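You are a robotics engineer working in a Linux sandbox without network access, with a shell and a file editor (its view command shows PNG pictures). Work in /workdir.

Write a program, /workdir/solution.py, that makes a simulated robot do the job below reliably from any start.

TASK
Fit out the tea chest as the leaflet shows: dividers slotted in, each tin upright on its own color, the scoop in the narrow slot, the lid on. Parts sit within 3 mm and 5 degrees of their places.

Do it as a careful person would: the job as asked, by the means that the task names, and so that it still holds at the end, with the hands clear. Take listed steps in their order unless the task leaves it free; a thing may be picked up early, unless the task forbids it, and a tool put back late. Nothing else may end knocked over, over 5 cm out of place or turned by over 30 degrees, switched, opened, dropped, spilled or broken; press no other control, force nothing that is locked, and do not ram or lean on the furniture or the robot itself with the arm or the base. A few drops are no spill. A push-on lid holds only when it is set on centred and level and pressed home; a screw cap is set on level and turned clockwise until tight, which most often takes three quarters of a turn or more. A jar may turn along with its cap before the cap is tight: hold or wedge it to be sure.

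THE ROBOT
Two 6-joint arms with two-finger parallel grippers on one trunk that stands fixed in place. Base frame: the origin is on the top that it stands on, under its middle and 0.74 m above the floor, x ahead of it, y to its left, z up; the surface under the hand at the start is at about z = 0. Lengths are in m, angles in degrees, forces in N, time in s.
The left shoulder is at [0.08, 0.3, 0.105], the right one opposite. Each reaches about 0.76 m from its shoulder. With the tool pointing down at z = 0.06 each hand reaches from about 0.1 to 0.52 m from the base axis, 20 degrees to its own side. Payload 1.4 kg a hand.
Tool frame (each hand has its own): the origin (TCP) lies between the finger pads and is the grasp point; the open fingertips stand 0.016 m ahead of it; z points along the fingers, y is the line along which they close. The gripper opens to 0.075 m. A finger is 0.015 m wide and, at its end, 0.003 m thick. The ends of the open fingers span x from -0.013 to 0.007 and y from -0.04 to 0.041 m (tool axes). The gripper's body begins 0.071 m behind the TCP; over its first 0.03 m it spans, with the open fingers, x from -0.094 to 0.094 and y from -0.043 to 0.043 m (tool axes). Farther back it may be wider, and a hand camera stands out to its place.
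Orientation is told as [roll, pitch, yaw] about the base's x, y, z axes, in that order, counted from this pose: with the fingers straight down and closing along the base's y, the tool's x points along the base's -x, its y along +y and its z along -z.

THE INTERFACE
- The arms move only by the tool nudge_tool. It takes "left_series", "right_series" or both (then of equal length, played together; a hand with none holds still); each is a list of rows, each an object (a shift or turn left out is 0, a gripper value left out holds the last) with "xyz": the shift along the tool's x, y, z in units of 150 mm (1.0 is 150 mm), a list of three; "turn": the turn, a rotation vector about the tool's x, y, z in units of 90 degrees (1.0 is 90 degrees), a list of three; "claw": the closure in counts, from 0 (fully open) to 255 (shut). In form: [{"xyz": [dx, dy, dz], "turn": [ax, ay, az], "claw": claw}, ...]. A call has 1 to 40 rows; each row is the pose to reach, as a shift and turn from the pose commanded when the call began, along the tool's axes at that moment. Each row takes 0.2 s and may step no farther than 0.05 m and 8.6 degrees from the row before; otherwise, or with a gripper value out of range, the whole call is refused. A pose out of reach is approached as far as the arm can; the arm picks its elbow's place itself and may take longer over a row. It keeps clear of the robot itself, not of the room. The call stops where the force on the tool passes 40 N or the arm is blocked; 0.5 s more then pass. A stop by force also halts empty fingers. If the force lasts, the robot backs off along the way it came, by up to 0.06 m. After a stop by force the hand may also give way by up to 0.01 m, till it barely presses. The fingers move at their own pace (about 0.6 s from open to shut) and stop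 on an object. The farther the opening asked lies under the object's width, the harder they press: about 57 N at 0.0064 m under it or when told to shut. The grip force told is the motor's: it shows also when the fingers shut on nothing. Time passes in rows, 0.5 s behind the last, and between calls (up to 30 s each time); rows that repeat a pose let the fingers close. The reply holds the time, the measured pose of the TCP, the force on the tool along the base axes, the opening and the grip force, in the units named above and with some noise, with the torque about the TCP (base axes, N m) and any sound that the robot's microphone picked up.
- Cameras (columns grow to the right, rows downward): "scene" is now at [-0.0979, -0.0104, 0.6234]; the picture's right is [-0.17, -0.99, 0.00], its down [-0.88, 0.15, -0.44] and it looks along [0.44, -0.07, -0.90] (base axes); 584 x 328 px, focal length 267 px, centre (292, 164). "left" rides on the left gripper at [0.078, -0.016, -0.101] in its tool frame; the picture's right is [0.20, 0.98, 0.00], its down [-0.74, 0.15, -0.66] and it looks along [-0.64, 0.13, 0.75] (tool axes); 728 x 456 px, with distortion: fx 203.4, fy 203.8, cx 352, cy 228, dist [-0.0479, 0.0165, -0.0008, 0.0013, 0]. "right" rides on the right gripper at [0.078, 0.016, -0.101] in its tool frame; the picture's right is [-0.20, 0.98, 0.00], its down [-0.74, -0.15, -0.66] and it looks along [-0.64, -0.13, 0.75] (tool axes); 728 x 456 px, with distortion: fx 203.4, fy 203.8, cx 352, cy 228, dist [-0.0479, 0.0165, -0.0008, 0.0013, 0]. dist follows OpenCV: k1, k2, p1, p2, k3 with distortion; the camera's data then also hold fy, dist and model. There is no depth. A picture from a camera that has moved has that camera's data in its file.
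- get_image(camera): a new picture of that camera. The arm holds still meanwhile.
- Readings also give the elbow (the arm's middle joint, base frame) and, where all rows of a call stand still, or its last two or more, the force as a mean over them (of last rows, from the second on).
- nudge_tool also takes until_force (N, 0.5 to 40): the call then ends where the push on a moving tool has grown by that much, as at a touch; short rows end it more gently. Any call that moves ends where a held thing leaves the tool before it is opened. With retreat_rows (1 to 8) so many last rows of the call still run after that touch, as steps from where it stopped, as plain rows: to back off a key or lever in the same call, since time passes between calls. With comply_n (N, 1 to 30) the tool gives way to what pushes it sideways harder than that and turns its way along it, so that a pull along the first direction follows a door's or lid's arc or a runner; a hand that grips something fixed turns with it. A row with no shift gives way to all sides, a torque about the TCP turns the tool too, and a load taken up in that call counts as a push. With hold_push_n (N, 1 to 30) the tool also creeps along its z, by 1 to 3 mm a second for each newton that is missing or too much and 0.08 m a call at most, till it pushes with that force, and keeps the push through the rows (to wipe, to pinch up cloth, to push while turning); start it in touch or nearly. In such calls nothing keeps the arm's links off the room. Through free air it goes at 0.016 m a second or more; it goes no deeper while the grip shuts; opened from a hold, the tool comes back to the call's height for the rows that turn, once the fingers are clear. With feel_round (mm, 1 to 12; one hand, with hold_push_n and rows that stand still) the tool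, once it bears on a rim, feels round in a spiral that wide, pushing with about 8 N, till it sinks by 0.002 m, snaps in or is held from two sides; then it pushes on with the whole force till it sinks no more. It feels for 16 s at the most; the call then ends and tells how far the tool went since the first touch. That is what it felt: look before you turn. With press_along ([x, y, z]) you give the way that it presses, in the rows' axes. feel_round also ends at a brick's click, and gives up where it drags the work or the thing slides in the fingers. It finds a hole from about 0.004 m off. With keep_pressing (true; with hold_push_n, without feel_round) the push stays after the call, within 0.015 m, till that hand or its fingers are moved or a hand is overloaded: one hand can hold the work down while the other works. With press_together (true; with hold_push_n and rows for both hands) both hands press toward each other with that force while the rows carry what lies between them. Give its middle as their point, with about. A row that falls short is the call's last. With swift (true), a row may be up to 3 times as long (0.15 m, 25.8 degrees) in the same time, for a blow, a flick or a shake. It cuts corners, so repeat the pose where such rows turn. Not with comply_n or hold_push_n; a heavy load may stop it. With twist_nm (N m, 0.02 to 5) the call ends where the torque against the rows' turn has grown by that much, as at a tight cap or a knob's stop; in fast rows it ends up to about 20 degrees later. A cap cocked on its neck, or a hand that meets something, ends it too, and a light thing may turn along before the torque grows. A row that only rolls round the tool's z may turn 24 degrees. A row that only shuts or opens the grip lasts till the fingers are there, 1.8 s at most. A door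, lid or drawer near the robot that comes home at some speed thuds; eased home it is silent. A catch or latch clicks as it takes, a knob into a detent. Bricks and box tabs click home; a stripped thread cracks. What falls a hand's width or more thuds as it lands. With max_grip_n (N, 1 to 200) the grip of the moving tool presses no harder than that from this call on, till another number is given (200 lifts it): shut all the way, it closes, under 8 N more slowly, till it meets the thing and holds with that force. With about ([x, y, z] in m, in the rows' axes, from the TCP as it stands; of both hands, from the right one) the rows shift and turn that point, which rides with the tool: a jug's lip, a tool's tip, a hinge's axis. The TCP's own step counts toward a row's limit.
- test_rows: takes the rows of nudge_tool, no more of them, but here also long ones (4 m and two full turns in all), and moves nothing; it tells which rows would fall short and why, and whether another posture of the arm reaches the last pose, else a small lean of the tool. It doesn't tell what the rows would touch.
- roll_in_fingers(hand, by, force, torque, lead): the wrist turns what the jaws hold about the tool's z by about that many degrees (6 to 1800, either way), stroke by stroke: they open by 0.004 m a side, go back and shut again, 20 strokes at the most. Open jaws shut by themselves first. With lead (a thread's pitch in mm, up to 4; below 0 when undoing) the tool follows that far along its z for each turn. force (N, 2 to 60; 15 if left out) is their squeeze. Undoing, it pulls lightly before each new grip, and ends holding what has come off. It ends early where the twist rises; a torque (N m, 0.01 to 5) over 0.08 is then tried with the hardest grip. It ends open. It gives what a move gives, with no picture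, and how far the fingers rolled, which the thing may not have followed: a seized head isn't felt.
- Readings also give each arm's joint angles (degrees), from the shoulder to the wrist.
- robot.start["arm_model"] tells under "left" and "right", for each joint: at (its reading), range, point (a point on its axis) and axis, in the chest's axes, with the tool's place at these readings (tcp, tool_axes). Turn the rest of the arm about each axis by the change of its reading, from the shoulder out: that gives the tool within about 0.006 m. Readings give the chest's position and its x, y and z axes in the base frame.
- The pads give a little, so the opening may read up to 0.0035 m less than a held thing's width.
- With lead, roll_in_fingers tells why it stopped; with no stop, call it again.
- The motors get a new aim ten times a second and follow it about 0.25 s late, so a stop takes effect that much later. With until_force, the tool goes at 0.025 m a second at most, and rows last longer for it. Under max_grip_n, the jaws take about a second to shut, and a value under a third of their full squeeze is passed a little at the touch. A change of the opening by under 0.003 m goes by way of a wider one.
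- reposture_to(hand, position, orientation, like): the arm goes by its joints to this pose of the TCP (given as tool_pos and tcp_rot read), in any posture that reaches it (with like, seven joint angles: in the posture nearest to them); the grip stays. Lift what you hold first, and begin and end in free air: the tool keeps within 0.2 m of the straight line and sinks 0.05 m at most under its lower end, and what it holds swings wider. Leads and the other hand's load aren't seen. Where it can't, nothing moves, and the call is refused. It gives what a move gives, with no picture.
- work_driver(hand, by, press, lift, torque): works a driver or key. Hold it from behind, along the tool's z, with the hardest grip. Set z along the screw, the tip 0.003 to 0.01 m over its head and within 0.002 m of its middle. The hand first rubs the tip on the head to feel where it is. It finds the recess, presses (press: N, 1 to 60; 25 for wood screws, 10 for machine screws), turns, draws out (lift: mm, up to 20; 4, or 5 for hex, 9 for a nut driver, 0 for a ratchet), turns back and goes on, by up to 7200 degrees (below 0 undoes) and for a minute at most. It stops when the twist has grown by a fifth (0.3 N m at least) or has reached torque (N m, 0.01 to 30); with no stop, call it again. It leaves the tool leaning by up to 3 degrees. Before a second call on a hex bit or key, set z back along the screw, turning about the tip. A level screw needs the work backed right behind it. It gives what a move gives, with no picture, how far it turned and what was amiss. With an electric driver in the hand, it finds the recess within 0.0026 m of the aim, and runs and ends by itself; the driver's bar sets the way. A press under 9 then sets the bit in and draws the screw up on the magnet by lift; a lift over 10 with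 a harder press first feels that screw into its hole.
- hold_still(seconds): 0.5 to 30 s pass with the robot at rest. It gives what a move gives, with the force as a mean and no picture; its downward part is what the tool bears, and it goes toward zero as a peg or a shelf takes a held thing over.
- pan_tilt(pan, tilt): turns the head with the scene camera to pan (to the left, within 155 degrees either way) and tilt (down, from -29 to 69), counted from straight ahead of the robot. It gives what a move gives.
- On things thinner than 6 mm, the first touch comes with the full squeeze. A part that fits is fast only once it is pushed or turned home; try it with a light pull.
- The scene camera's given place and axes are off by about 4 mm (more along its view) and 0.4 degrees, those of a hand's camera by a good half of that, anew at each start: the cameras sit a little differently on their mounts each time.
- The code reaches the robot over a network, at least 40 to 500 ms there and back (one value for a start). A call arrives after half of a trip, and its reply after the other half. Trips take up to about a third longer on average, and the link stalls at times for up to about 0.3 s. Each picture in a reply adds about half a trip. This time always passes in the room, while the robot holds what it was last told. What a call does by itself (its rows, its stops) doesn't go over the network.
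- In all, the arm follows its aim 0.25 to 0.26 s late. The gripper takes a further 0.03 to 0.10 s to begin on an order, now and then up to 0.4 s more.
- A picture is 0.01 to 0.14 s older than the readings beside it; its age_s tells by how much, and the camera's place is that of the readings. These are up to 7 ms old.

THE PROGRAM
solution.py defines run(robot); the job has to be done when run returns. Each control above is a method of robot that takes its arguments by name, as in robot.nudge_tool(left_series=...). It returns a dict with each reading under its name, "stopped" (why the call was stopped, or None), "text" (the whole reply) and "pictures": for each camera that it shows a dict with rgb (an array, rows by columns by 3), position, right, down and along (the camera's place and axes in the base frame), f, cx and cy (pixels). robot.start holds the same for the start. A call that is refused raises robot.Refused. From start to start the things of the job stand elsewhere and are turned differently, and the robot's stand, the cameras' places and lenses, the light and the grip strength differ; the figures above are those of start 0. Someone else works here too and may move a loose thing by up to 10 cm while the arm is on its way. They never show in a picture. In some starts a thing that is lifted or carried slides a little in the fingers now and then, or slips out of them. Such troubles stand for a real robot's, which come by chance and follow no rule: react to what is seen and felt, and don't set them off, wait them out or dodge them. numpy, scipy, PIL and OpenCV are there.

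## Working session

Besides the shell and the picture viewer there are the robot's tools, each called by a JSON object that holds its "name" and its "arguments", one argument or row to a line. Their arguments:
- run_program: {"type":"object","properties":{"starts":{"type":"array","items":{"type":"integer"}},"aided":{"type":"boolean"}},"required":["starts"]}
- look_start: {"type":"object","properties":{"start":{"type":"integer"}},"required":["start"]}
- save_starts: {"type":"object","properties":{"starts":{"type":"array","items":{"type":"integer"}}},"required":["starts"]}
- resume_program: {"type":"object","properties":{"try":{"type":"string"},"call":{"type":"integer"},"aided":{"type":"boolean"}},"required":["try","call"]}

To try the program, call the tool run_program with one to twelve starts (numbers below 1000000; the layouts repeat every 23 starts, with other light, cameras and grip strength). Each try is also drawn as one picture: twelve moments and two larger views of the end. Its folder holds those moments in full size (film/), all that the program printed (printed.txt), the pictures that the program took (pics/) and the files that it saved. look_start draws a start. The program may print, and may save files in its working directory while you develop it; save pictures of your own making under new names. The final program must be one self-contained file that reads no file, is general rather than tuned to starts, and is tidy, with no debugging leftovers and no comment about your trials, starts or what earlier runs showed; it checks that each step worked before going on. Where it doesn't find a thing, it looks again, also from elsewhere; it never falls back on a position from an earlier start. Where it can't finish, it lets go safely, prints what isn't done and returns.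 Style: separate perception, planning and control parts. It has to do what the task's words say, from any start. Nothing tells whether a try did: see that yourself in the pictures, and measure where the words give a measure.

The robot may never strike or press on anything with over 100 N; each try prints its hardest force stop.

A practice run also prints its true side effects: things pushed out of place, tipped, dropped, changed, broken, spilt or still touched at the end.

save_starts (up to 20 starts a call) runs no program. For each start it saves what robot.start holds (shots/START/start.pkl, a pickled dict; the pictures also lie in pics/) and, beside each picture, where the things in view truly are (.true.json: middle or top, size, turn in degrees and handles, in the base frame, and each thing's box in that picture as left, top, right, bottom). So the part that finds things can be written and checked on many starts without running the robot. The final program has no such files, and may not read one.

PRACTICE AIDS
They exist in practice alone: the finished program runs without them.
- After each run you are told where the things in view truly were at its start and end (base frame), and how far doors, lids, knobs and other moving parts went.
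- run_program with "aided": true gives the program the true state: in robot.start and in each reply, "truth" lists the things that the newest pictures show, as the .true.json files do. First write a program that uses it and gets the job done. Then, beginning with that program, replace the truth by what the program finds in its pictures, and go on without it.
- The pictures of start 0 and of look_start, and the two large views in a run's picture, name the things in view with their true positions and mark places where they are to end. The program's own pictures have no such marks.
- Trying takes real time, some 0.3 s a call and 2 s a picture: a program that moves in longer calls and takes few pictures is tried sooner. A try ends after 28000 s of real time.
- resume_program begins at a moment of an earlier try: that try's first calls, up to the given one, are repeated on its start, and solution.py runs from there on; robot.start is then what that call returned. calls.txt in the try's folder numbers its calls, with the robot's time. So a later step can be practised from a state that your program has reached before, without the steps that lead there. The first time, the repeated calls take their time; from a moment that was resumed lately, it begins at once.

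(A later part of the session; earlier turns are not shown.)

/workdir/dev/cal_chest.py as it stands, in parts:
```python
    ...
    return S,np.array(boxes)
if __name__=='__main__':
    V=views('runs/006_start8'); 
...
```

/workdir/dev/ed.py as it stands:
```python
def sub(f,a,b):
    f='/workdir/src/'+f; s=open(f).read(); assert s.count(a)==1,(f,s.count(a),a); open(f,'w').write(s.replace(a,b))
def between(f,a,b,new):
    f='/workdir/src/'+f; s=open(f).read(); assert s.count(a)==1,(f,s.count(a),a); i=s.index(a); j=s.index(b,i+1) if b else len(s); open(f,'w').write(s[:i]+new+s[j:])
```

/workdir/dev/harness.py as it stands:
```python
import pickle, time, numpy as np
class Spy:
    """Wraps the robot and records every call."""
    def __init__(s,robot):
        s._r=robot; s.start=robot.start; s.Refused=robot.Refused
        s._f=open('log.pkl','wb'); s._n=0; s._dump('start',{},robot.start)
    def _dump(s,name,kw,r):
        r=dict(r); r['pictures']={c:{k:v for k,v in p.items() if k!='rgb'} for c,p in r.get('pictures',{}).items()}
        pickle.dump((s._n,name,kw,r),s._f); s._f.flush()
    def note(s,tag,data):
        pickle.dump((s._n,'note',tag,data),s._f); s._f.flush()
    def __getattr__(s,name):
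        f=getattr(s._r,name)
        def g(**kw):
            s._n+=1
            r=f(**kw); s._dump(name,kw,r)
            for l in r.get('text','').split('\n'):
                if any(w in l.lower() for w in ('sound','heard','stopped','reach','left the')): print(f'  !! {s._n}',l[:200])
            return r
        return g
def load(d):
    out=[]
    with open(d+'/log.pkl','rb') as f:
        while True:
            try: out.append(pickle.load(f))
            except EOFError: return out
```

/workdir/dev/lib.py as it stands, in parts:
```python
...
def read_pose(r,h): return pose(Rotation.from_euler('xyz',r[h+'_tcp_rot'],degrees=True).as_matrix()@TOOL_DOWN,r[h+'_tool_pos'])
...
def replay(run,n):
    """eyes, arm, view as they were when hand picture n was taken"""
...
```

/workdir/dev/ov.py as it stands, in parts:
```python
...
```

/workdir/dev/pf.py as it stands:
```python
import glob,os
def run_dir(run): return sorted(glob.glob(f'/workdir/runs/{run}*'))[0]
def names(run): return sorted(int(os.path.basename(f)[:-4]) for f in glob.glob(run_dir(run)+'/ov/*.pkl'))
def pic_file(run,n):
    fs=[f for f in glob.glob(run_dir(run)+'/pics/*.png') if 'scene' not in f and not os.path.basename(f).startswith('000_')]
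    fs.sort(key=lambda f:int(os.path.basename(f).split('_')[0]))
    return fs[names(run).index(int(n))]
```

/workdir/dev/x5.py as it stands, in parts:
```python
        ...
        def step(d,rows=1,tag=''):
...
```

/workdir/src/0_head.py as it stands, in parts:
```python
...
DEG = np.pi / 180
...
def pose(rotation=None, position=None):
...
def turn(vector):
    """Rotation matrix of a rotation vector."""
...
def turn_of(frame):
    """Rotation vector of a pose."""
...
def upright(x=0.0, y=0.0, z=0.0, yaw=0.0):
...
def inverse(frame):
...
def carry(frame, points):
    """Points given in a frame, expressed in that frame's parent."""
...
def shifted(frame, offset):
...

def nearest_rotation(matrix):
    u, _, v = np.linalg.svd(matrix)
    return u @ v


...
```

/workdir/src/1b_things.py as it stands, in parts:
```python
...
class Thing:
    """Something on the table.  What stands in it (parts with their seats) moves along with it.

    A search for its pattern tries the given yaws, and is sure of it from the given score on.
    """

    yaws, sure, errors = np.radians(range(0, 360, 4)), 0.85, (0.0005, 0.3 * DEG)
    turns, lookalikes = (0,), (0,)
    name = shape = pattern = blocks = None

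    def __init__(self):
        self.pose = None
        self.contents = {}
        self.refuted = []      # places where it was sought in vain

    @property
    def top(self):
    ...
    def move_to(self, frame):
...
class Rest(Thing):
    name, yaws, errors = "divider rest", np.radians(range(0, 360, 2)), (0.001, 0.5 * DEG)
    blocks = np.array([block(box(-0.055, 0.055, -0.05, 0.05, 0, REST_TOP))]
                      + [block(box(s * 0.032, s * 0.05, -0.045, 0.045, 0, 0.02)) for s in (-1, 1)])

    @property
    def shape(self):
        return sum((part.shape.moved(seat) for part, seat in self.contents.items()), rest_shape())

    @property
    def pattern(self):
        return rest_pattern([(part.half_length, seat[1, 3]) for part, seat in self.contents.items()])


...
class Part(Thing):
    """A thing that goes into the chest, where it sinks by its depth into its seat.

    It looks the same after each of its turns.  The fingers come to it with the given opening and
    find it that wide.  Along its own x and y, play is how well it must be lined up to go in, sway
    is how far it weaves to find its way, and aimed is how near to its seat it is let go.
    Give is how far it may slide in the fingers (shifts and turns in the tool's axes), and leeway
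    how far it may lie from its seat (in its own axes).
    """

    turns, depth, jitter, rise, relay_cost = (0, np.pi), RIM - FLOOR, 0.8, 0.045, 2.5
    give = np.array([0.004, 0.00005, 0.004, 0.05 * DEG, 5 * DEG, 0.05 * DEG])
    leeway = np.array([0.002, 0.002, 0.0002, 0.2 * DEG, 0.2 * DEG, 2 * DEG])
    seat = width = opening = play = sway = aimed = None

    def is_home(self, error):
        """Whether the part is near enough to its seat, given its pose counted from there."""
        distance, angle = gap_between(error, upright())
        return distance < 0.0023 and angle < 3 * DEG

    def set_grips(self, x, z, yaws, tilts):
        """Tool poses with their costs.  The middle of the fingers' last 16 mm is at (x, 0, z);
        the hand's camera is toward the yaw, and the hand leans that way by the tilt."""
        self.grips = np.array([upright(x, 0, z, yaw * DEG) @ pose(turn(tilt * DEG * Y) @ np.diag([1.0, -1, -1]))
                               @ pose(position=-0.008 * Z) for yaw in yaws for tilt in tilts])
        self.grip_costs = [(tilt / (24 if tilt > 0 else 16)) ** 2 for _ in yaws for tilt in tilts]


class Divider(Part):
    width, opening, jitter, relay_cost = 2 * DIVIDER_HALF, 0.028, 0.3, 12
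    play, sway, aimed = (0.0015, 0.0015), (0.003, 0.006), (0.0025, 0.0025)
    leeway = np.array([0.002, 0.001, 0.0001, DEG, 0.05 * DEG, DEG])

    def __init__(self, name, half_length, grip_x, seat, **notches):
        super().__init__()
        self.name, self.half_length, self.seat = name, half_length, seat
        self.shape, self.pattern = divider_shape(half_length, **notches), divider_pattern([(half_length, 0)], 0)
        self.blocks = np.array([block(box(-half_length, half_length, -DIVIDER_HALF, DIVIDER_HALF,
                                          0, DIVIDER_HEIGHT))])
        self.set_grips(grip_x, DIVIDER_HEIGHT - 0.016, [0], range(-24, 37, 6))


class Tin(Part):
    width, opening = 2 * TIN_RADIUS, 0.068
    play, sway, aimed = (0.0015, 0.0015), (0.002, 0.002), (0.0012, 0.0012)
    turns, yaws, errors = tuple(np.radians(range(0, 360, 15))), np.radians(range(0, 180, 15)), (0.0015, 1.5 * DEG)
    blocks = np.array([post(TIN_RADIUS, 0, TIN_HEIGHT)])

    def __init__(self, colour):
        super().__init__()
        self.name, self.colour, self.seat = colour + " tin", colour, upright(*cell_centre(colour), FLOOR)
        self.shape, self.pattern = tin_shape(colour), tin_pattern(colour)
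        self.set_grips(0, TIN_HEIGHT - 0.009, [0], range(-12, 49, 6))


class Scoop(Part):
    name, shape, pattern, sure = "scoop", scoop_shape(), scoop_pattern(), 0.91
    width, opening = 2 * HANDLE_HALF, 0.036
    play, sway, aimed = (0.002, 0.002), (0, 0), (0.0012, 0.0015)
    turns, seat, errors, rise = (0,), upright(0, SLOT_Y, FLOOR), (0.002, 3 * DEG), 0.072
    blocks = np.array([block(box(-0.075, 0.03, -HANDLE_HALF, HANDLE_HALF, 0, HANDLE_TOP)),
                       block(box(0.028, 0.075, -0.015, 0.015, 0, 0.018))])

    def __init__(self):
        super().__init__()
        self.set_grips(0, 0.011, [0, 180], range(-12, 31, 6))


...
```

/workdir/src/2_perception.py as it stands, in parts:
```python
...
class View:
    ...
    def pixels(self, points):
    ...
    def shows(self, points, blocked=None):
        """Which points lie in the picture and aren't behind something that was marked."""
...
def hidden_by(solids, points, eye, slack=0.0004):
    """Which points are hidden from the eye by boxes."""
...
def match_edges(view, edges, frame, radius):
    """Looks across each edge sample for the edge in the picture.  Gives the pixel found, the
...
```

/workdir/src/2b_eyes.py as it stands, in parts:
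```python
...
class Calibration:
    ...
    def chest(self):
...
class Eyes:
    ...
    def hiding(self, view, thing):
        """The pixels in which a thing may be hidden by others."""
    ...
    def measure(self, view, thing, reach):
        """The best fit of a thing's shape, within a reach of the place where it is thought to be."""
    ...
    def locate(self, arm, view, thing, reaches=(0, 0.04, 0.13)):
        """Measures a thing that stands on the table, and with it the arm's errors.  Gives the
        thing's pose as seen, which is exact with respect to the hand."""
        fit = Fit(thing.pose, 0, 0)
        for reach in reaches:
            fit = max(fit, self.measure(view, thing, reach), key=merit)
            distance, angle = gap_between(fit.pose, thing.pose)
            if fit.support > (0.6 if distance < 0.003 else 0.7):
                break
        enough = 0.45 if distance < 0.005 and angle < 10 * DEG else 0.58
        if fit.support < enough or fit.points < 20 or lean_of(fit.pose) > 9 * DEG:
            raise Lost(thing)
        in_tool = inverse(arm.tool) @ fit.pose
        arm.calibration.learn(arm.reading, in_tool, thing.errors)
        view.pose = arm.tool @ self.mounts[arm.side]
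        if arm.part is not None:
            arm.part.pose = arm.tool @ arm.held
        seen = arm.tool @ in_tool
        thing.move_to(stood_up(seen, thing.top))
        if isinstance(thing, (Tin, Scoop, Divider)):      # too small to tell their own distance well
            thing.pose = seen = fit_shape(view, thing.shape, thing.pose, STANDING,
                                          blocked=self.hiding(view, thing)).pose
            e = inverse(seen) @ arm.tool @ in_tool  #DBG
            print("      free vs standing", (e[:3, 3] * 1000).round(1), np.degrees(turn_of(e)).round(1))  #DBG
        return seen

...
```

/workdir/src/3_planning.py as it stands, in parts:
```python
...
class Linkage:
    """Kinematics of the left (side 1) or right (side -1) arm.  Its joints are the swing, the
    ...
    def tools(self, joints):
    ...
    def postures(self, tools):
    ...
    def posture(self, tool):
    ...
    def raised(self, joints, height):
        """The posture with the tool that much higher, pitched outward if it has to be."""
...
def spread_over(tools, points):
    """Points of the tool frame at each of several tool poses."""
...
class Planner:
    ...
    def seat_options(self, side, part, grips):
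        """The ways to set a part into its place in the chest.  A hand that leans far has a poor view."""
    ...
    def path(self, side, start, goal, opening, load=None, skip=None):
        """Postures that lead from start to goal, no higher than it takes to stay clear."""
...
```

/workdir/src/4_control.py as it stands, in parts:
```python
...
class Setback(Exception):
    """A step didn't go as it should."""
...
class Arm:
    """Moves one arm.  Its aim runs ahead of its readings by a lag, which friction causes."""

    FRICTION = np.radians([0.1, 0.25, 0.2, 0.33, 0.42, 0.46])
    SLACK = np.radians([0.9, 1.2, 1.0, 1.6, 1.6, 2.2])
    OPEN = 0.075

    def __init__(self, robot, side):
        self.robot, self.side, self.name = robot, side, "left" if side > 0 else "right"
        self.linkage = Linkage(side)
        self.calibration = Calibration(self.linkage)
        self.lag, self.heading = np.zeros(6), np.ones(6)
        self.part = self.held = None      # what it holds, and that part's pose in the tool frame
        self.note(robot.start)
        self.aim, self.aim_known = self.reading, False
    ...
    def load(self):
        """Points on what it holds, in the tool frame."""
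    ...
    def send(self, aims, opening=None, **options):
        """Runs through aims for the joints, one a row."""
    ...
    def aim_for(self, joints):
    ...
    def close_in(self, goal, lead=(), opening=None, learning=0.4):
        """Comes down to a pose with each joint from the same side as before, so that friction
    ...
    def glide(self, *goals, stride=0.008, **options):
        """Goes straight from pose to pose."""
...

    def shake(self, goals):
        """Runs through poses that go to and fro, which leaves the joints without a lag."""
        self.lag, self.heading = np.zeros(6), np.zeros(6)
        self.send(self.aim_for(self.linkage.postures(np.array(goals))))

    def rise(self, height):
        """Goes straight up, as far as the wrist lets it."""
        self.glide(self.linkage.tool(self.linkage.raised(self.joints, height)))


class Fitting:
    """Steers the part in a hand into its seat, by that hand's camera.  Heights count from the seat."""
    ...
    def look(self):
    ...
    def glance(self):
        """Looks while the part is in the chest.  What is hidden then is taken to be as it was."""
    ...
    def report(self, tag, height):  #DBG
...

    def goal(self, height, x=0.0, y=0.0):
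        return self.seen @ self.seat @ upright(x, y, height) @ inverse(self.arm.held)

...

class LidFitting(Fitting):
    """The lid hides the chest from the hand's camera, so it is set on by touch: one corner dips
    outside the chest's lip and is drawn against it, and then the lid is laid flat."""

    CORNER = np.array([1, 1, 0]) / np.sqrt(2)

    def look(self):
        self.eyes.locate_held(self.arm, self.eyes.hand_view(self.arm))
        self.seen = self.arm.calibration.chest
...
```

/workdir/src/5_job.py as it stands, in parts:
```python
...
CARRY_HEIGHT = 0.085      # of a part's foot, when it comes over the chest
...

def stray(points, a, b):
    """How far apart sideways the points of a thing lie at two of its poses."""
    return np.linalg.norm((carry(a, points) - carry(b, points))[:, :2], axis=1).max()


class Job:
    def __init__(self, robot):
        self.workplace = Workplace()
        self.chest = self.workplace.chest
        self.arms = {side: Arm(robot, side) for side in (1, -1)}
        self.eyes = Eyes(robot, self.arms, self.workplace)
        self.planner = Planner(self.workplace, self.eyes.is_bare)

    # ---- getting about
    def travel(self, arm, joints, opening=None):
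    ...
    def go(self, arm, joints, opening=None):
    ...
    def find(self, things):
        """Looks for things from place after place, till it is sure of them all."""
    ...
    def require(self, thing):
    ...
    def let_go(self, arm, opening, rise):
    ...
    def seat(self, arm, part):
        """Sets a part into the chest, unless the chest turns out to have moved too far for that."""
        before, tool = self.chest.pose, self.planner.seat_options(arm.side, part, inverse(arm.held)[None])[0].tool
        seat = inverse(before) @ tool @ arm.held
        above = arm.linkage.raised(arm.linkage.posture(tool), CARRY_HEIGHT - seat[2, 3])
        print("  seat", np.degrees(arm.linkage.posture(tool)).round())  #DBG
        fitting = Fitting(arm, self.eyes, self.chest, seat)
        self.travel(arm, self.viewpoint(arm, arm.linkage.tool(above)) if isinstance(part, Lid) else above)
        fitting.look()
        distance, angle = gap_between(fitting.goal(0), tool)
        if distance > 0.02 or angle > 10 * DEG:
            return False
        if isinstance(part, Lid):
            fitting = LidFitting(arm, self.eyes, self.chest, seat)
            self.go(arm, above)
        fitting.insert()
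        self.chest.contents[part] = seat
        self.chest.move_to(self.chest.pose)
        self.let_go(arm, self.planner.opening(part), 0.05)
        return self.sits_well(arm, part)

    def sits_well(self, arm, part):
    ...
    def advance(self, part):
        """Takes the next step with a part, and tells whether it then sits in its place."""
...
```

```bash
cd /workdir; grep -v '^    \[.*\(chest\|held\)' runs/024_start46/trace.txt | cut -c1-130 | head -110; echo; head -40 runs/024_start55/trace.txt | cut -c1-140
```

```text
  find 006 {'che': 1.16, 'lid': 1.13, 'div': 1.14}
== long divider
  plan long divider -1  0.12
    [012] divider rest r0 sup 0.21 n 130 d [  5.7  -1.6 -12.1] [ 1.3 -2.   1. ]
    [012] divider rest r0.04 sup 0.76 n 382 d [3.2 7.4 1.9] [-0.3  2.   0.5]
    [012] long divider within sup 0.74 n 117 [-0.02  0.09  0.02] [ 0.2  0.  -0. ]
    [014] divider rest r0 sup 0.74 n 454 d [ 0.4 -0.1  0.5] [-0.1  0.1 -0. ]
    [014] long divider within sup 0.62 n 180 [-0.04 -0.    0.01] [ 0.  0. -0.]
    [017] divider rest r0 sup 0.69 n 356 d [-0.3 -0.5 -0.2] [-0.2  0.7 -0.4]
    [017] long divider within sup 0.84 n 85 [-0.13 -0.03  0.03] [-0.3  0.   0.1]
  width 0.0041 held vs plan [ 0.1 -0.3  0.1] [0.4 0.8 0.3] [-43.  -3. 128.  55.   0.  44.]
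TRIAL 0 0 0
   line [-0.87 -0.26  0.22] [-0.06 -0.14 -0.1 ] top 0.4 chest [ 245.  -176.5] 91.4
   sink 30 [-0.85  0.32  0.69] [-0.03  0.14 -0.06] top 0.9 chest [ 245.  -176.4] 91.4
   RESULT True
TRIAL 1.5 0 0
   line [-0.96  1.   -1.5 ] [ 0.3   0.31 -0.02] top -1.0 chest [ 245.3 -176.8] 91.3
     MOVED 0.08
   sink 30 [2.14 0.57 1.6 ] [ 0.03 -4.11 -0.1 ] top 7.8 chest [ 245.1 -176.8] 91.4
   RESULT False
TRIAL -1.5 0 0
   line [-0.82  1.23 -0.55] [0.14 0.12 0.21] top -0.4 chest [ 245.6 -176.5] 91.2
     MOVED 0.08
   sink 30 [-6.55  0.24  3.17] [-0.51  4.74 -0.38] top 10.3 chest [ 245.1 -176.2] 90.9
   RESULT False
TRIAL 0 1.5 0
   line [-0.84  0.67 -0.73] [ 0.36  0.26 -0.15] top -0.3 chest [ 245.2 -176.9] 90.7
     MOVED 0.08
   sink 30 [3.07 0.14 1.56] [ 0.12 -3.44 -0.3 ] top 6.7 chest [ 244.8 -176.8] 90.8
   RESULT False
TRIAL 0 -1.5 0
   line [-1.39  0.89 -0.92] [0.02 0.18 0.24] top -0.7 chest [ 245.  -176.7] 90.8
   sink 30 [-0.73  1.8   0.34] [ 0.51  0.09 -0.02] top 0.5 chest [ 245.  -176.5] 90.9
   RESULT True
TRIAL 0 0 0.6
   line [ 0.26  1.26 -0.38] [0.38 0.05 0.23] top -0.3 chest [ 245.2 -176.7] 90.9
   sink 30 [-0.79 -0.02  0.84] [-0.2   0.23 -0.35] top 1.2 chest [ 245.  -176.5] 90.9
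   RESULT True
TRIAL 1 -1 -0.5
   line [ 0.31  1.25 -0.31] [0.29 0.06 0.25] top -0.2 chest [ 245.6 -177.1] 90.8
   sink 30 [0.79 0.37 2.33] [ 0.12 -0.61  0.09] top 3.3 chest [ 245.1 -176.9] 90.9
   RESULT True
TRIAL -1 1 0
   line [-1.85  0.04 -1.18] [0.32 0.41 0.19] top -0.6 chest [ 245.2 -176.6] 90.9
   sink 30 [-0.64 -0.91  0.44] [-0.17 -0.05 -0.18] top 0.5 chest [ 245.1 -176.7] 90.9
   RESULT True
TRIAL 0 0 0
   line [-0.47  0.7  -0.51] [0.15 0.04 0.17] top -0.4 chest [ 245.3 -176.5] 90.8
     MOVED 0.08
   sink 30 [3.33 1.35 1.42] [ 0.32 -3.65  0.12] top 6.9 chest [ 245.4 -176.9] 90.8
   RESULT False
   line [-0.83  0.08 -1.33] [0.17 0.29 0.15] top -0.9 chest [ 245.1 -176.5] 90.9
     MOVED 0.08
   sink 30 [ 2.86 -0.39  2.1 ] [-0.23 -3.27 -0.04] top 7.0 chest [ 245.3 -176.8] 90.8
   line [-0.37 -0.29 -0.18] [ 0.29 -0.01  0.01] top -0.2 chest [ 245.5 -176.2] 90.9
     MOVED 0.08
   sink 30 [2.01 0.12 1.6 ] [ 0.13 -3.54  0.16] top 6.9 chest [ 245.3 -176.4] 90.8
   line [ 0.12 -0.23  0.44] [ 0.1  -0.25 -0.02] top 0.8 chest [ 245.4 -176.3] 90.9
   sink 30 [-1.14  0.31  0.3 ] [ 0.03  0.2  -0.03] top 0.6 chest [ 245.3 -176.1] 90.8
   sink 13 [-1.1   0.1  -0.21] [-0.07  0.19 -0.  ] top 0.1 chest [ 245.1 -176. ] 90.8
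   sink 3 [-0.91 -0.02  0.33] [-0.09  0.16 -0.01] top 0.6 chest [ 245.1 -176. ] 90.8
   sink 3 [-0.59 -0.1   0.69] [-0.29  0.38  0.11] top 1.3 chest [ 245.8 -176.5] 90.5
   pushed [-0.77  0.5   2.17] [ 0.04  1.4  -0.18] top 4.3 chest [ 244.7 -175.5] 90.7
    [119] long divider within sup 0.74 n 184 [-0.19  0.47  0.01] [ 0.3  0.  -0. ]
  PLACED [-0.19  0.47  0.01] [ 0.32  0.   -0.04]
== first short divider
  plan first short divider -1  1.11
    [121] divider rest r0 sup 0.50 n 264 d [-1.2 -1.4 -0.1] [-0.9 -1.4 -0. ]
    [121] divider rest r0.04 sup 0.88 n 331 d [ 5.8 -1.4  0.1] [-1.  -1.4  0. ]
    [121] first short divider within sup 0.78 n 135 [-0.02  0.02  0.02] [ 0.1  0.  -0.1]
    [123] divider rest r0 sup 0.88 n 330 d [ 0.2 -0.5  0. ] [-1.  -1.2  0. ]
    [123] first short divider within sup 0.78 n 134 [-0.02  0.1   0.03] [ 0.2  0.  -0.1]
    [126] divider rest r0 sup 0.87 n 271 d [ 0.3 -0.3 -0.9] [ 0.5 -1.  -0. ]
    [126] first short divider within sup 0.99 n 77 [-0.   -0.    0.02] [ 0.1  0.  -0.1]
  width 0.0041 held vs plan [ 0.4 -0.4 -0.4] [-0.4 -1.   0.1] [-54.  -5. 130.  55.  -0.  35.]
TRIAL 0 0 0
   line [ 0.16 -0.25 -0.09] [ 0.01  0.02 -0.05] top -0.1 chest [ 243.2 -177. ] 89.9
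   sink 30 [-0.45  0.34  1.09] [-0.07 -0.01  0.1 ] top 1.1 chest [ 243.2 -177.6] 89.8
   RESULT True
   sink 13 [-0.48  0.17 -0.05] [-0.17  0.02  0.07] top -0.0 chest [ 243.1 -178.3] 89.8
   SECOND True
    [139] long divider within sup 0.71 n 194 [-0.31  0.55  0.05] [0.3 0.  0. ]
TRIAL 1 0 0
   line [-1.34  0.29  0.21] [ 0.19  0.3  -0.04] top 0.5 chest [ 242.9 -177.7] 90.0
   sink 30 [-1.26  0.18  1.6 ] [-0.18  0.19  0.25] top 1.8 chest [ 243.2 -177.9] 89.8
   RESULT True
   sink 13 [-0.44  0.03  0.21] [-0.22  0.05  0.21] top 0.3 chest [ 243.1 -178.3] 89.8
   SECOND True
    [149] long divider within sup 0.71 n 195 [-0.31  0.39  0.05] [0.3 0.  0. ]
TRIAL -1 0 0
   line [-1.81 -0.44  0.13] [-0.1   0.41  0.1 ] top 0.5 chest [ 242.9 -177.7] 90.0
   sink 30 [0.73 0.37 0.58] [-0.19 -0.23  0.03] top 0.8 chest [ 243.  -177.8] 89.9
   RESULT True
   sink 13 [-0.05  0.01 -0.38] [-0.31 -0.05 -0.09] top -0.3 chest [ 243.5 -178.4] 89.9
   SECOND True
    [159] long divider within sup 0.71 n 195 [-0.31  0.31  0.03] [0.2 0.  0. ]
TRIAL 0 1 0
   line [-0.96 -0.33  0.14] [0.01 0.33 0.04] top 0.5 chest [ 242.9 -177.8] 90.0
   sink 30 [-0.26 -0.78  0.87] [-0.5  -0.26  0.13] top 1.2 chest [ 243.3 -178. ] 89.9
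   RESULT True
   sink 13 [-0.2  -0.22  0.01] [-0.3   0.36 -0.35] top 0.4 chest [ 243.5 -178.4] 89.8
   SECOND True
    [169] long divider within sup 0.73 n 196 [-0.35  0.29  0.03] [0.2 0.  0. ]
TRIAL 0 -1 0.7
   line [-0.23  0.21  0.07] [0.02 0.3  0.29] top 0.4 chest [ 243.2 -177.9] 90.0
     MOVED 0.08
   sink 30 [-2.06  0.43  4.49] [0.06 2.46 0.38] top 7.0 chest [ 243.1 -177.8] 90.0
   RESULT False
TRIAL 0 0 0
   line [-0.84  0.04  0.04] [-0.14 -0.01  0.03] top 0.1 chest [ 243.2 -178. ] 90.0

  find 006 {'che': 1.13, 'lid': 1.1, 'div': 0.89}
== long divider
  plan long divider 1  0.32
    [013] divider rest r0 sup 0.12 n 72 d [ 2. -0. -1.] [-5.2 -1.8 -0.4]
    [013] divider rest r0.04 sup 0.54 n 394 d [5.9 7.6 2.9] [ 1.1  0.6 -7.2]
    [013] divider rest r0.13 sup 0.54 n 394 d [5.9 7.6 2.9] [ 1.1  0.6 -7.2]
the divider rest isn't where it was
  find 017 {'div': 0.88}
  plan long divider 1  0.32
    [024] divider rest r0 sup 0.11 n 63 d [ 2.9 -0.3 -2.4] [-5.3 -2.2 -1. ]
    [024] divider rest r0.04 sup 0.57 n 402 d [5.9 7.5 2.7] [ 0.9  0.5 -7.1]
    [024] divider rest r0.13 sup 0.57 n 402 d [5.9 7.5 2.7] [ 0.9  0.5 -7.1]
the divider rest isn't where it was
  find 028 {'div': 0.89}
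  plan long divider 1  0.32
    [035] divider rest r0 sup 0.11 n 64 d [ 2.8 -0.  -2.2] [-5.  -2.1 -0.9]
    [035] divider rest r0.04 sup 0.58 n 402 d [6.  7.5 2.9] [ 0.8  0.5 -7.2]
    [035] divider rest r0.13 sup 0.58 n 402 d [6.  7.5 2.9] [ 0.8  0.5 -7.2]
the divider rest isn't where it was
  find 039 {'div': 0.88}
  plan long divider 1  0.32
    [046] divider rest r0 sup 0.12 n 70 d [ 3.5  0.2 -2.2] [-4.2 -2.8 -1.2]
    [046] divider rest r0.04 sup 0.54 n 381 d [6.3 7.3 2.9] [ 0.8  0.5 -7.1]
    [046] divider rest r0.13 sup 0.54 n 381 d [6.3 7.3 2.9] [ 0.8  0.5 -7.1]
the divider rest isn't where it was
Traceback (most recent call last):
  File "/workdir/dev/debug.py", line 51, in go
    try: (main or lib.run)(spy)
         ~~~~~~~~~~~~~~~~~^^^^^
  File "/workdir/dev/x6.py", line 11, in main
    arm=next(a for a in J.arms.values() if a.part)
StopIteration
real time 106
```

```bash
cd /workdir
python dev/ov.py 024_start55 13 1 1.0 400,250,1100,912; cp view/a.png view/b.png; python dev/zoom.py 024_start55 13 1 2.0 200,125,550,456; python -c "
import cv2,numpy as np; cv2.imwrite('/workdir/view/a.png',np.hstack([cv2.imread('/workdir/view/a.png'),cv2.imread('/workdir/view/b.png')]))"
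```

```text
(no output)
```

View /workdir/view/a.png

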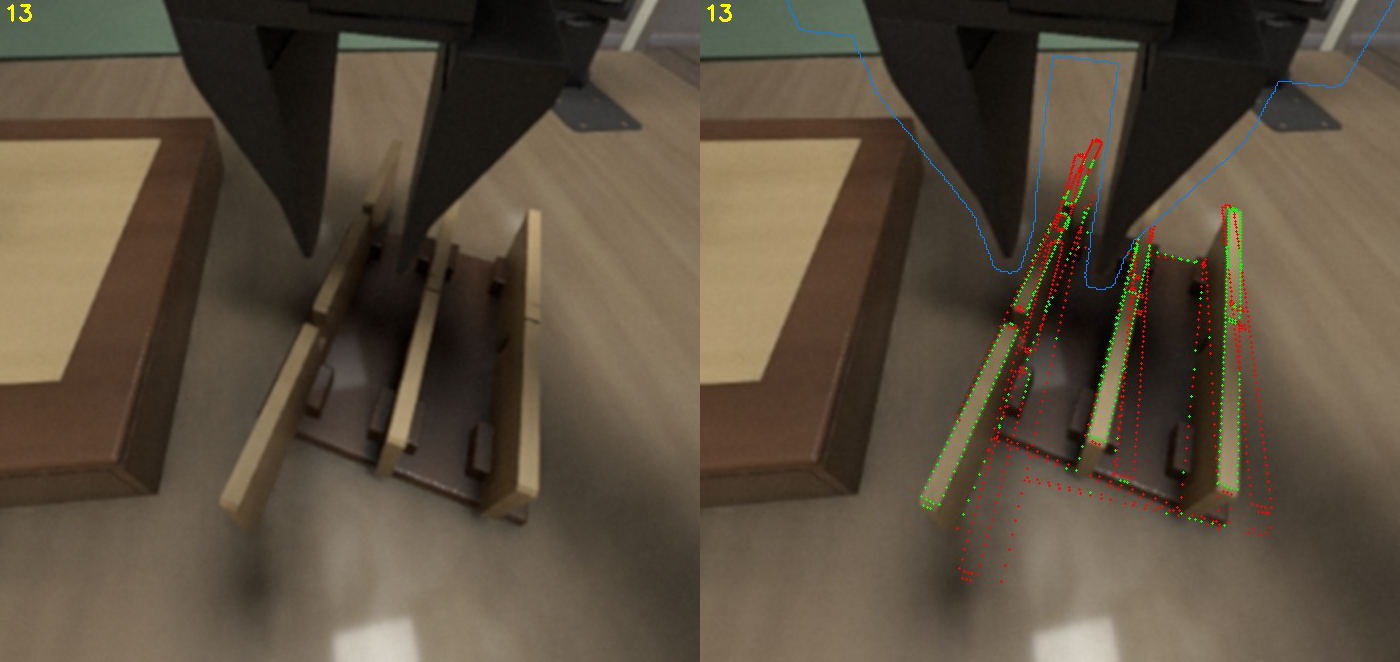

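```bash
cd /workdir; cat > dev/t20.py <<'EOF'
"""per-line statistics of a thing's edges over recorded views"""
from lib import *
import re,collections
def views_of(name,runs,least=.5):
    for run in runs:
        tr=open(run_dir(run)+'/trace.txt').read(); best={}
        for n,s in re.findall(r'\[(\d+)\] %s r[\d.]+ sup ([\d.]+)'%name,tr): best[int(n)]=max(best.get(int(n),0),float(s))
        for n,s in best.items():
            if s>least:
                try: yield run,n,replay(run,n)
                except Exception as e: print(run,n,e)
def groups(e):
    g=np.r_[0,np.cumsum((np.abs(np.diff(e[:,3:9],axis=0)).sum(1)>1e-6)|(np.linalg.norm(np.diff(e[:,:3],axis=0),axis=1)>.0052)|(np.linalg.norm(np.cross(np.diff(e[:,:3],axis=0),e[1:,3:6]),axis=1)>1e-5))]
    return g
if __name__=='__main__':
    name=sys.argv[1]; runs=sys.argv[2:]; S=collections.defaultdict(list); sups=[]
    for run,n,(eyes,arm,v) in views_of(name,runs):
        w=eyes.workplace; th=next(t for t in (w.chest,w.rest,*w.parts) if t.name==name)
        if th.pose is None: continue
        f=max((eyes.measure(v,th,r) for r in (0,.04)),key=merit); sups.append(f.support); sh=th.shape; e=sh.edges; g=groups(e); T=f.pose
        ok=~hidden_by(sh.solids,e[:,:3],carry(inverse(T),v.pose[:3,3]))&v.shows(carry(T,e[:,:3]),eyes.hiding(v,th))
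        fo,no,c=match_edges(v,e,T,2.5); u=v.pixels(carry(T,e[:,:3])); r=((fo-u)*no).sum(1)
        sc=np.abs(((v.pixels(carry(T,e[:,:3]+1e-3*e[:,6:9]))-u)*no).sum(1))
        for k in np.unique(g[ok]):
            m=(g==k); key=(tuple((e[m][:,:3].mean(0)*1000).round(1)),'xyz'[np.abs(e[m][0,3:6]).argmax()],tuple(e[m][0,6:9].round()+0)); m&=ok
            S[key]+=list(zip(r[m],c[m],sc[m]))
    print(len(sups),'views support',np.percentile(sups,[0,10,50,90]).round(2))
    for key in sorted(S,key=lambda k:(k[0][2],k[1],k[0])):
        a=np.array(S[key]); good=a[:,1]>.03
        if len(a)>25: print(np.array(key[0]),key[1],np.array(key[2]),'n',len(a),'agree %.2f'%(good&(np.abs(a[:,0])<.7)).mean(),'contrast %.2f'%np.median(a[:,1]),'res px %.2f'%np.median(a[good,0]),'px/mm %.1f'%np.median(a[:,2]))
EOF
python dev/t20.py 'divider rest' 021_start46 021_start51 021_start55 021_start59 022_start55 024_start46 024_start55 2>&1 | cut -c1-130
```

```text
43 views support [0.51 0.55 0.76 0.88]
[  0. -50.   1.] x [0. 1. 0.] n 162 agree 0.57 contrast 0.07 res px 0.20 px/mm 1.3
[ 0. 50.  1.] x [ 0. -1.  0.] n 195 agree 0.82 contrast 0.16 res px 0.01 px/mm 1.2
[-55.   0.   1.] y [1. 0. 0.] n 713 agree 0.64 contrast 0.16 res px 0.40 px/mm 1.8
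[55.  0.  1.] y [-1.  0.  0.] n 185 agree 0.84 contrast 0.13 res px 0.22 px/mm 2.0
[  0. -50.   7.] x [0. 1. 0.] n 459 agree 0.61 contrast 0.09 res px 0.22 px/mm 1.3
[ 0. 50.  7.] x [ 0. -1.  0.] n 1104 agree 0.70 contrast 0.12 res px 0.00 px/mm 1.2
[-55.   0.   7.] y [1. 0. 0.] n 807 agree 0.56 contrast 0.16 res px -0.29 px/mm 1.8
[55.  0.  7.] y [-1.  0.  0.] n 561 agree 0.70 contrast 0.12 res px 0.07 px/mm 0.9
[-30.2 -38.5   8. ] x [0. 0. 1.] n 76 agree 0.70 contrast 0.12 res px -0.14 px/mm 0.1
[-30.2 -33.5   8. ] x [0. 0. 1.] n 518 agree 0.56 contrast 0.09 res px -0.02 px/mm 0.4
[-30.2  -2.5   8. ] x [0. 0. 1.] n 82 agree 0.79 contrast 0.07 res px 0.03 px/mm 0.1
[-30.2   2.5   8. ] x [0. 0. 1.] n 391 agree 0.75 contrast 0.13 res px 0.04 px/mm 0.2
[-0.  33.5  8. ] x [0. 0. 1.] n 486 agree 0.49 contrast 0.04 res px 0.30 px/mm 0.2
[-0.  38.5  8. ] x [0. 0. 1.] n 279 agree 0.62 contrast 0.14 res px 0.19 px/mm 0.1
[ 30.2 -38.5   8. ] x [0. 0. 1.] n 76 agree 0.91 contrast 0.14 res px -0.06 px/mm 0.1
[ 30.2 -33.5   8. ] x [0. 0. 1.] n 486 agree 0.51 contrast 0.05 res px -0.00 px/mm 0.3
[30.2 -2.5  8. ] x [0. 0. 1.] n 75 agree 0.55 contrast 0.07 res px -0.00 px/mm 0.1
[30.2  2.5  8. ] x [0. 0. 1.] n 302 agree 0.73 contrast 0.07 res px 0.12 px/mm 0.1
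[-58.7  33.5  46. ] x [0. 1. 0.] n 572 agree 0.94 contrast 0.24 res px -0.14 px/mm 1.8
[-58.7  38.5  46. ] x [ 0. -1.  0.] n 588 agree 0.88 contrast 0.30 res px -0.23 px/mm 1.8
[  0.  -38.5  46. ] x [0. 1. 0.] n 2318 agree 0.77 contrast 0.17 res px -0.16 px/mm 1.4
[  0.  -33.5  46. ] x [ 0. -1.  0.] n 2274 agree 0.97 contrast 0.35 res px -0.14 px/mm 1.4
[ 0.  -2.5 46. ] x [0. 1. 0.] n 1569 agree 0.82 contrast 0.29 res px -0.25 px/mm 1.5
[ 0.   2.5 46. ] x [ 0. -1.  0.] n 1487 agree 0.94 contrast 0.33 res px -0.17 px/mm 1.5
[ 0.  33.5 46. ] x [0. 1. 0.] n 424 agree 0.95 contrast 0.15 res px -0.18 px/mm 1.3
[ 0.  38.5 46. ] x [ 0. -1.  0.] n 396 agree 0.76 contrast 0.16 res px -0.13 px/mm 1.3
[58.7 33.5 46. ] x [0. 1. 0.] n 451 agree 0.51 contrast 0.03 res px -0.05 px/mm 1.1
[58.7 38.5 46. ] x [ 0. -1.  0.] n 393 agree 0.41 contrast 0.01 res px -0.10 px/mm 1.1
[-86.  36.  46.] y [1. 0. 0.] n 60 agree 0.57 contrast 0.06 res px -0.17 px/mm 2.7
[-84.7  36.   46. ] y [1. 0. 0.] n 61 agree 0.80 contrast 0.07 res px -0.03 px/mm 2.5
[-57.5 -36.   46. ] y [1. 0. 0.] n 126 agree 0.56 contrast 0.16 res px -0.12 px/mm 2.1
[-57.5   0.   46. ] y [1. 0. 0.] n 93 agree 0.51 contrast 0.20 res px -0.49 px/mm 2.2
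[-56.2 -36.   46. ] y [1. 0. 0.] n 126 agree 0.79 contrast 0.12 res px -0.05 px/mm 2.1
[-56.2   0.   46. ] y [1. 0. 0.] n 93 agree 0.90 contrast 0.12 res px -0.07 px/mm 2.1
[-32.6  36.   46. ] y [-1.  0.  0.] n 63 agree 0.30 contrast 0.30 res px -0.93 px/mm 1.5
[-31.4  36.   46. ] y [-1.  0.  0.] n 63 agree 0.32 contrast 0.30 res px 0.89 px/mm 1.5
[-25.6  36.   46. ] y [1. 0. 0.] n 56 agree 0.29 contrast 0.24 res px -0.72 px/mm 1.4
[-24.4  36.   46. ] y [1. 0. 0.] n 54 agree 0.48 contrast 0.15 res px -0.34 px/mm 1.4
[ -4.2 -36.   46. ] y [-1.  0.  0.] n 126 agree 0.93 contrast 0.19 res px 0.07 px/mm 1.3
[-4.2  0.  46. ] y [-1.  0.  0.] n 96 agree 0.95 contrast 0.20 res px 0.05 px/mm 1.2
[ -2.9 -36.   46. ] y [1. 0. 0.] n 129 agree 0.92 contrast 0.18 res px 0.24 px/mm 1.3
[-2.9  0.  46. ] y [1. 0. 0.] n 96 agree 0.83 contrast 0.18 res px 0.24 px/mm 1.2
[  2.9 -36.   46. ] y [-1.  0.  0.] n 126 agree 0.85 contrast 0.12 res px 0.15 px/mm 1.3
[ 2.9  0.  46. ] y [-1.  0.  0.] n 91 agree 0.87 contrast 0.15 res px 0.12 px/mm 1.2
[  4.2 -36.   46. ] y [1. 0. 0.] n 123 agree 0.89 contrast 0.11 res px 0.18 px/mm 1.3
[ 4.2  0.  46. ] y [1. 0. 0.] n 87 agree 0.72 contrast 0.10 res px 0.21 px/mm 1.1
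[24.4 36.  46. ] y [-1.  0.  0.] n 48 agree 0.38 contrast 0.11 res px -0.78 px/mm 0.9
[25.6 36.  46. ] y [-1.  0.  0.] n 48 agree 0.75 contrast 0.14 res px 0.13 px/mm 0.9
[31.4 36.  46. ] y [1. 0. 0.] n 47 agree 0.21 contrast 0.15 res px 0.92 px/mm 0.8
[32.6 36.  46. ] y [1. 0. 0.] n 46 agree 0.89 contrast 0.15 res px -0.09 px/mm 0.8
[ 56.2 -36.   46. ] y [-1.  0.  0.] n 80 agree 0.64 contrast 0.10 res px -0.16 px/mm 0.8
[56.2  0.  46. ] y [-1.  0.  0.] n 39 agree 0.38 contrast 0.01 res px 0.19 px/mm 0.9
[ 57.5 -36.   46. ] y [-1.  0.  0.] n 78 agree 0.62 contrast 0.11 res px 0.25 px/mm 0.8
[57.5  0.  46. ] y [-1.  0.  0.] n 39 agree 0.51 contrast 0.10 res px -0.15 px/mm 0.9
[84.7 36.  46. ] y [-1.  0.  0.] n 45 agree 0.20 contrast 0.00 res px 0.15 px/mm 0.5
[86. 36. 46.] y [-1.  0.  0.] n 45 agree 0.13 contrast 0.00 res px 0.48 px/mm 0.5
```

```bash
cd /workdir; cat > dev/t21.py <<'EOF'
from lib import *
for run in ('023_start46','023_start55'):
    L=[x for x in load('/workdir/runs/'+run) if x[1]=='nudge_tool']; rec=pickle.load(open(f'/workdir/runs/{run}/rec.pkl','rb'))
    for side in (-1,1):
        h='left' if side>0 else 'right'; K=Linkage(side); T=[];G=[]
        for (n,_,kw,r),(s,tag,d,q) in zip(L,rec):
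            if s!=side: continue
            tool=read_pose(r,h); j=K.posture(tool); ts=K.tools(j+1e-5*np.eye(6))
            Jv=(ts[:,:3,3]-tool[:3,3])/1e-5; Jw=np.array([turn_of(t@inverse(tool)) for t in ts])/1e-5
            T.append(-(Jv@r[h+'_contact_force']+Jw@r[h+'_torque'])); G.append((d-q)*DEG)
        T=np.array(T); G=np.array(G)
        print(run,side,'K',np.array([np.polyfit(G[:,i],T[:,i],1)[0] for i in range(6)]).round(1),'corr',np.array([np.corrcoef(G[:,i],T[:,i])[0,1] for i in range(6)]).round(2))
EOF
python dev/t21.py
```

```text
023_start46 -1 K [  62.   -40.   118.6 -131.5  -11.2    8. ] corr [ 0.47 -0.33  0.32 -0.82 -0.65  0.91]
023_start46 1 K [  52.5  -34.9  113.5 -116.5   -7.6    9.4] corr [ 0.44 -0.34  0.35 -0.75 -0.54  0.86]
023_start55 -1 K [  61.4  -51.2  116.8 -153.    -8.3   10.8] corr [ 0.56 -0.44  0.26 -0.77 -0.51  0.91]
023_start55 1 K [ 13.  -30.8 180.3 -87.7 -19.   20.7] corr [ 0.2  -0.44  0.58 -0.7  -0.76  0.83]
```

```bash
cd /workdir; cat > /tmp/e2.py <<'EOF'
import sys; sys.path.insert(0,'/workdir/dev')
from ed import *
sub('1b_things.py','''    find it that wide.  Along its own x and y, play is how well it must be lined up to go in, sway
    is how far it weaves to find its way, and aimed is how near to its seat it is let go.
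''','''    find it that wide.  Play is how well it must be lined up to go in.
''')
sub('1b_things.py','seat = width = opening = play = sway = aimed = None','seat = width = opening = play = None')
sub('1b_things.py','''    width, opening, jitter, relay_cost = 2 * DIVIDER_HALF, 0.028, 0.3, 12
    play, sway, aimed = (0.0015, 0.0015), (0.003, 0.006), (0.0025, 0.0025)
''','''    width, opening, play, jitter, relay_cost = 2 * DIVIDER_HALF, 0.028, 0.002, 0.3, 12
''')
sub('1b_things.py','''    width, opening = 2 * TIN_RADIUS, 0.068
    play, sway, aimed = (0.0015, 0.0015), (0.002, 0.002), (0.0012, 0.0012)
''','''    width, opening, play = 2 * TIN_RADIUS, 0.068, 0.0013
''')
sub('1b_things.py','''    width, opening = 2 * HANDLE_HALF, 0.036
    play, sway, aimed = (0.002, 0.002), (0, 0), (0.0012, 0.0015)
''','''    width, opening, play = 2 * HANDLE_HALF, 0.036, 0.002
''')
sub('1b_things.py','''    turns, lookalikes = (0,), (0,)
''','''    turns, lookalikes, enough = (0,), (0,), 0.58
''')
sub('1b_things.py','''    A search for its pattern tries the given yaws, and is sure of it from the given score on.
''','''    A search for its pattern tries the given yaws, and is sure of it from the given score on.  A fit
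    of its shape in a new place needs enough support, and is checked against the lookalike turns.
''')
sub('1b_things.py','''(0.001, 0.5 * DEG)
''','''(0.001, 0.5 * DEG)
    lookalikes, enough = (0, np.pi), 0.47
''')
sub('2b_eyes.py','10 * DEG else 0.58','10 * DEG else thing.enough')
between('4_control.py','    def shake(self, goals):','    def rise','''    def weave(self, goals, pushes, point):
        """Runs through poses that go to and fro, which frees the joints of their lag.  At each, a
        point of the tool also pushes with a force on whatever holds it back."""
        self.lag, self.heading = np.zeros(6), np.zeros(6)
        aims = []
        for joints, push in zip(self.linkage.postures(np.array(goals)), pushes):
            places = spread_over(self.linkage.tools(joints + 1e-4 * np.eye(7, 6)), point[None])[:, 0]
            aims.append(self.aim_for(joints) + (places[:6] - places[6]) @ push / 1e-4 / self.STIFFNESS)
        self.send(aims)

''')
sub('4_control.py','''    OPEN = 0.075
''','''    STIFFNESS = np.array([80, 80, 80, 12, 10, 10])
    OPEN = 0.075
''')
between('4_control.py','    def goal(self, height, x=0.0, y=0.0):','class LidFitting','''    def goal(self, height):
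        return self.seen @ shifted(self.seat, height * Z) @ inverse(self.arm.held)

    def offset(self):
        """The part's pose, counted from its seat."""
        return inverse(self.seen @ self.seat) @ self.arm.tool @ self.arm.held

    def errors(self):
        """How far the points of the part's foot are from their places, along the part's axes."""
        return carry(self.offset(), self.foot) - self.foot

    def has_sunk(self, height):
        self.glance()
        self.report("sink %.0f" % (height * 1000), height)  #DBG
        return self.errors()[:, 2].max() < height + 0.004

    def line_up(self, goal):
        """Comes to a pose over the mouth; goal gives that pose by what was seen last."""
        for _ in range(5):
            self.arm.close_in(goal())
            self.look()
            self.report("line", self.part.depth + 0.006)  #DBG
            if stray(carry(self.arm.held, self.foot), self.arm.tool, goal()) < self.part.play:
                break

    def enter(self):
        self.line_up(lambda: self.goal(self.part.depth + 0.006))
        return self.sink(self.part.depth - 0.008, 0.002)

    def sink(self, height, stride=0.004):
        self.arm.glide(self.goal(height), stride=stride, until_force=20)
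        return self.has_sunk(height)

    def centre(self, height):
        """Shifts the part to the middle of its seat, just above the floor."""
        for _ in range(5):
            if np.linalg.norm(self.offset()[:2, 3]) < 0.0012:
                break
            error = (self.offset()[:3, 3] - height * Z) * [0.8, 0.8, 0.5]
            self.arm.glide(shifted(self.arm.intended, -(self.seen @ self.seat)[:3, :3] @ error), stride=0.002)
            self.glance()
            self.report("centre", height)  #DBG

    def go_down(self):
        if self.sink(0.003):
            self.centre(0.003)
            return True
        return False

    def set_home(self):
        self.arm.glide(shifted(self.arm.intended, -(self.offset()[2, 3] + 0.001) * Z), stride=0.002)
        self.glance()  #DBG
        self.report("home", 0)  #DBG

    def lift_out(self):
        """Levels the part where it is, so that it can't jam, and draws it out."""
        self.arm.glide(self.goal(self.errors()[:, 2].max()), self.goal(self.part.depth + 0.016), stride=0.004)
        self.look()

    def insert(self):
        self.arm.close_in(self.goal(self.part.depth + 0.022))
        self.look()
        for _ in range(5):
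            if self.enter() and self.go_down():
                return self.set_home()
            self.lift_out()
        raise Setback(f"the {self.part.name} doesn't go in")


class DividerFitting(Fitting):
    """The joints stick and slip by more than the play of a groove, so the grooves have to guide.
    The end under the camera dips into the chest and feels along the wall for its groove.  While it
    stays pressed in there, the other end comes down and wags till it drops into its own."""

    DIP, BACK, PUSH = 0.0065, 0.007, 1.6

    def slanted(self, near, far, along=0.0, across=0.0, wag=0.0):
        """The tool's pose with the divider's ends at two heights over the rim."""
        half = self.part.half_length
        slant = pose(turn(np.arcsin((far - near) / (2 * half)) * Y), [half + along, across, self.part.depth + near])
        return (self.seen @ self.seat @ upright(yaw=wag / half) @ slant @ upright(-half)
                @ inverse(self.arm.held))

    def feel(self, stages, cycles, rows):
        """Weaves through stages: a share of the time, the first three arguments of slanted, the
        amplitudes of the other two, and the push toward the near end."""
        shares = np.linspace(0, 1, rows + 1)[1:]
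        steps = np.column_stack([np.interp(shares, np.array(stages)[:, 0], column)
                                 for column in np.array(stages).T[1:]])
        steps[:, 3:5] *= np.sin(2 * np.pi * cycles * shares)[:, None]
        self.arm.weave([self.slanted(*step[:5]) for step in steps], steps[:, 5:] * (self.seen @ self.seat)[:3, 0],
                       carry(self.arm.held, self.part.half_length * X))

    def enter(self):
        dip, back, push = self.DIP, self.BACK, self.PUSH
        self.line_up(lambda: self.slanted(0.006, 0.024, -back))
        self.feel([(0.0, 0.006, 0.024, -back, 0, 0, 0), (0.15, -dip, 0.012, -back, 0, 0, 0),
                   (0.35, -dip, 0.012, 0, 0.002, 0, 0.3 * push), (0.8, -dip, 0.012, 0, 0.009, 0, push),
                   (0.95, -dip, 0.012, 0, 0, 0, push)], 4, 40)
        self.glance()
        near = carry(self.offset(), self.part.half_length * X) - self.part.half_length * X
        print("   near end", (near * 1000).round(1), np.degrees(turn_of(self.offset())).round(1))  #DBG
        if near[0] < -0.002 or near[2] > self.part.depth - 0.003:
            return False
        self.feel([(0.0, -dip, 0.012, 0, 0, 0, push), (0.15, -dip, 0.002, 0, 0, 0.001, push),
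                   (0.75, -dip, -0.004, 0, 0, 0.0026, push), (0.95, -0.008, -0.008, 0, 0, 0, 0)], 4, 40)
        return self.has_sunk(self.part.depth - 0.008)

    def go_down(self):
        return self.sink(0.012) and self.sink(0.002)


''')
between('5_job.py','def stray(points, a, b):','class Job:','')
sub('0_head.py','def nearest_rotation','''def stray(points, a, b):
    """How far apart sideways the points of a thing lie at two of its poses."""
    return np.linalg.norm((carry(a, points) - carry(b, points))[:, :2], axis=1).max()


def nearest_rotation''')
sub('5_job.py','        fitting = Fitting(arm, self.eyes, self.chest, seat)\n','        fitting = (DividerFitting if isinstance(part, Divider) else Fitting)(arm, self.eyes, self.chest, seat)\n')
EOF
python /tmp/e2.py; cat > dev/x6.py <<'EOF'
from lib import *
def main(robot):
    J=Job(robot); w=J.workplace
    J.find([w.chest,w.lid,w.rest])
    for part in w.dividers[:2]:
        print('==',part.name)
        for _ in range(4):
            try:
                if not any(a.part for a in J.arms.values()): J.require(w.rest); J.advance(part)
            except Lost as e: print(e); e.thing.move_to(None)
        arm=next(a for a in J.arms.values() if a.part)
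        tool=J.planner.seat_options(arm.side,part,inverse(arm.held)[None])[0].tool; seat=inverse(w.chest.pose)@tool@arm.held
        J.travel(arm,arm.linkage.raised(arm.linkage.posture(tool),CARRY_HEIGHT-seat[2,3]))
        F=DividerFitting(arm,J.eyes,w.chest,seat); F.look(); D=part.depth
        arm.close_in(F.goal(D+.022)); F.look()
        long=part is w.dividers[0]
        trials=[(0,0,0),(1.5,0,0),(-1.5,0,0),(0,1.5,0),(0,-1.5,0),(0,0,.6),(1,-1,-.5),(0,0,0)] if long else [(0,0,0),(1,0,0),(-1,0,-.7),(0,1.5,0),(0,-1,.7),(0,0,0)]
        for k,(dx,dy,yaw) in enumerate(trials):
            print('TRIAL',dx,dy,yaw)
            F.seat=seat@upright(dx*1e-3,dy*1e-3,0,yaw*DEG)
            ok=F.enter(); F.seat=seat; print('   RESULT',ok)
            if ok and not long:
                ok=F.sink(.012); print('   SECOND',ok)
            if k<len(trials)-1: F.lift_out()
        if not ok: F.lift_out(); F.insert()
        F.go_down()
        F.set_home(); w.chest.contents[part]=seat; w.chest.move_to(w.chest.pose); J.let_go(arm,part.opening,.05); J.sits_well(arm,part)
EOF
python -c "
import sys; sys.path.insert(0,'dev'); import lib, debug"
```

```text
(no output)
```

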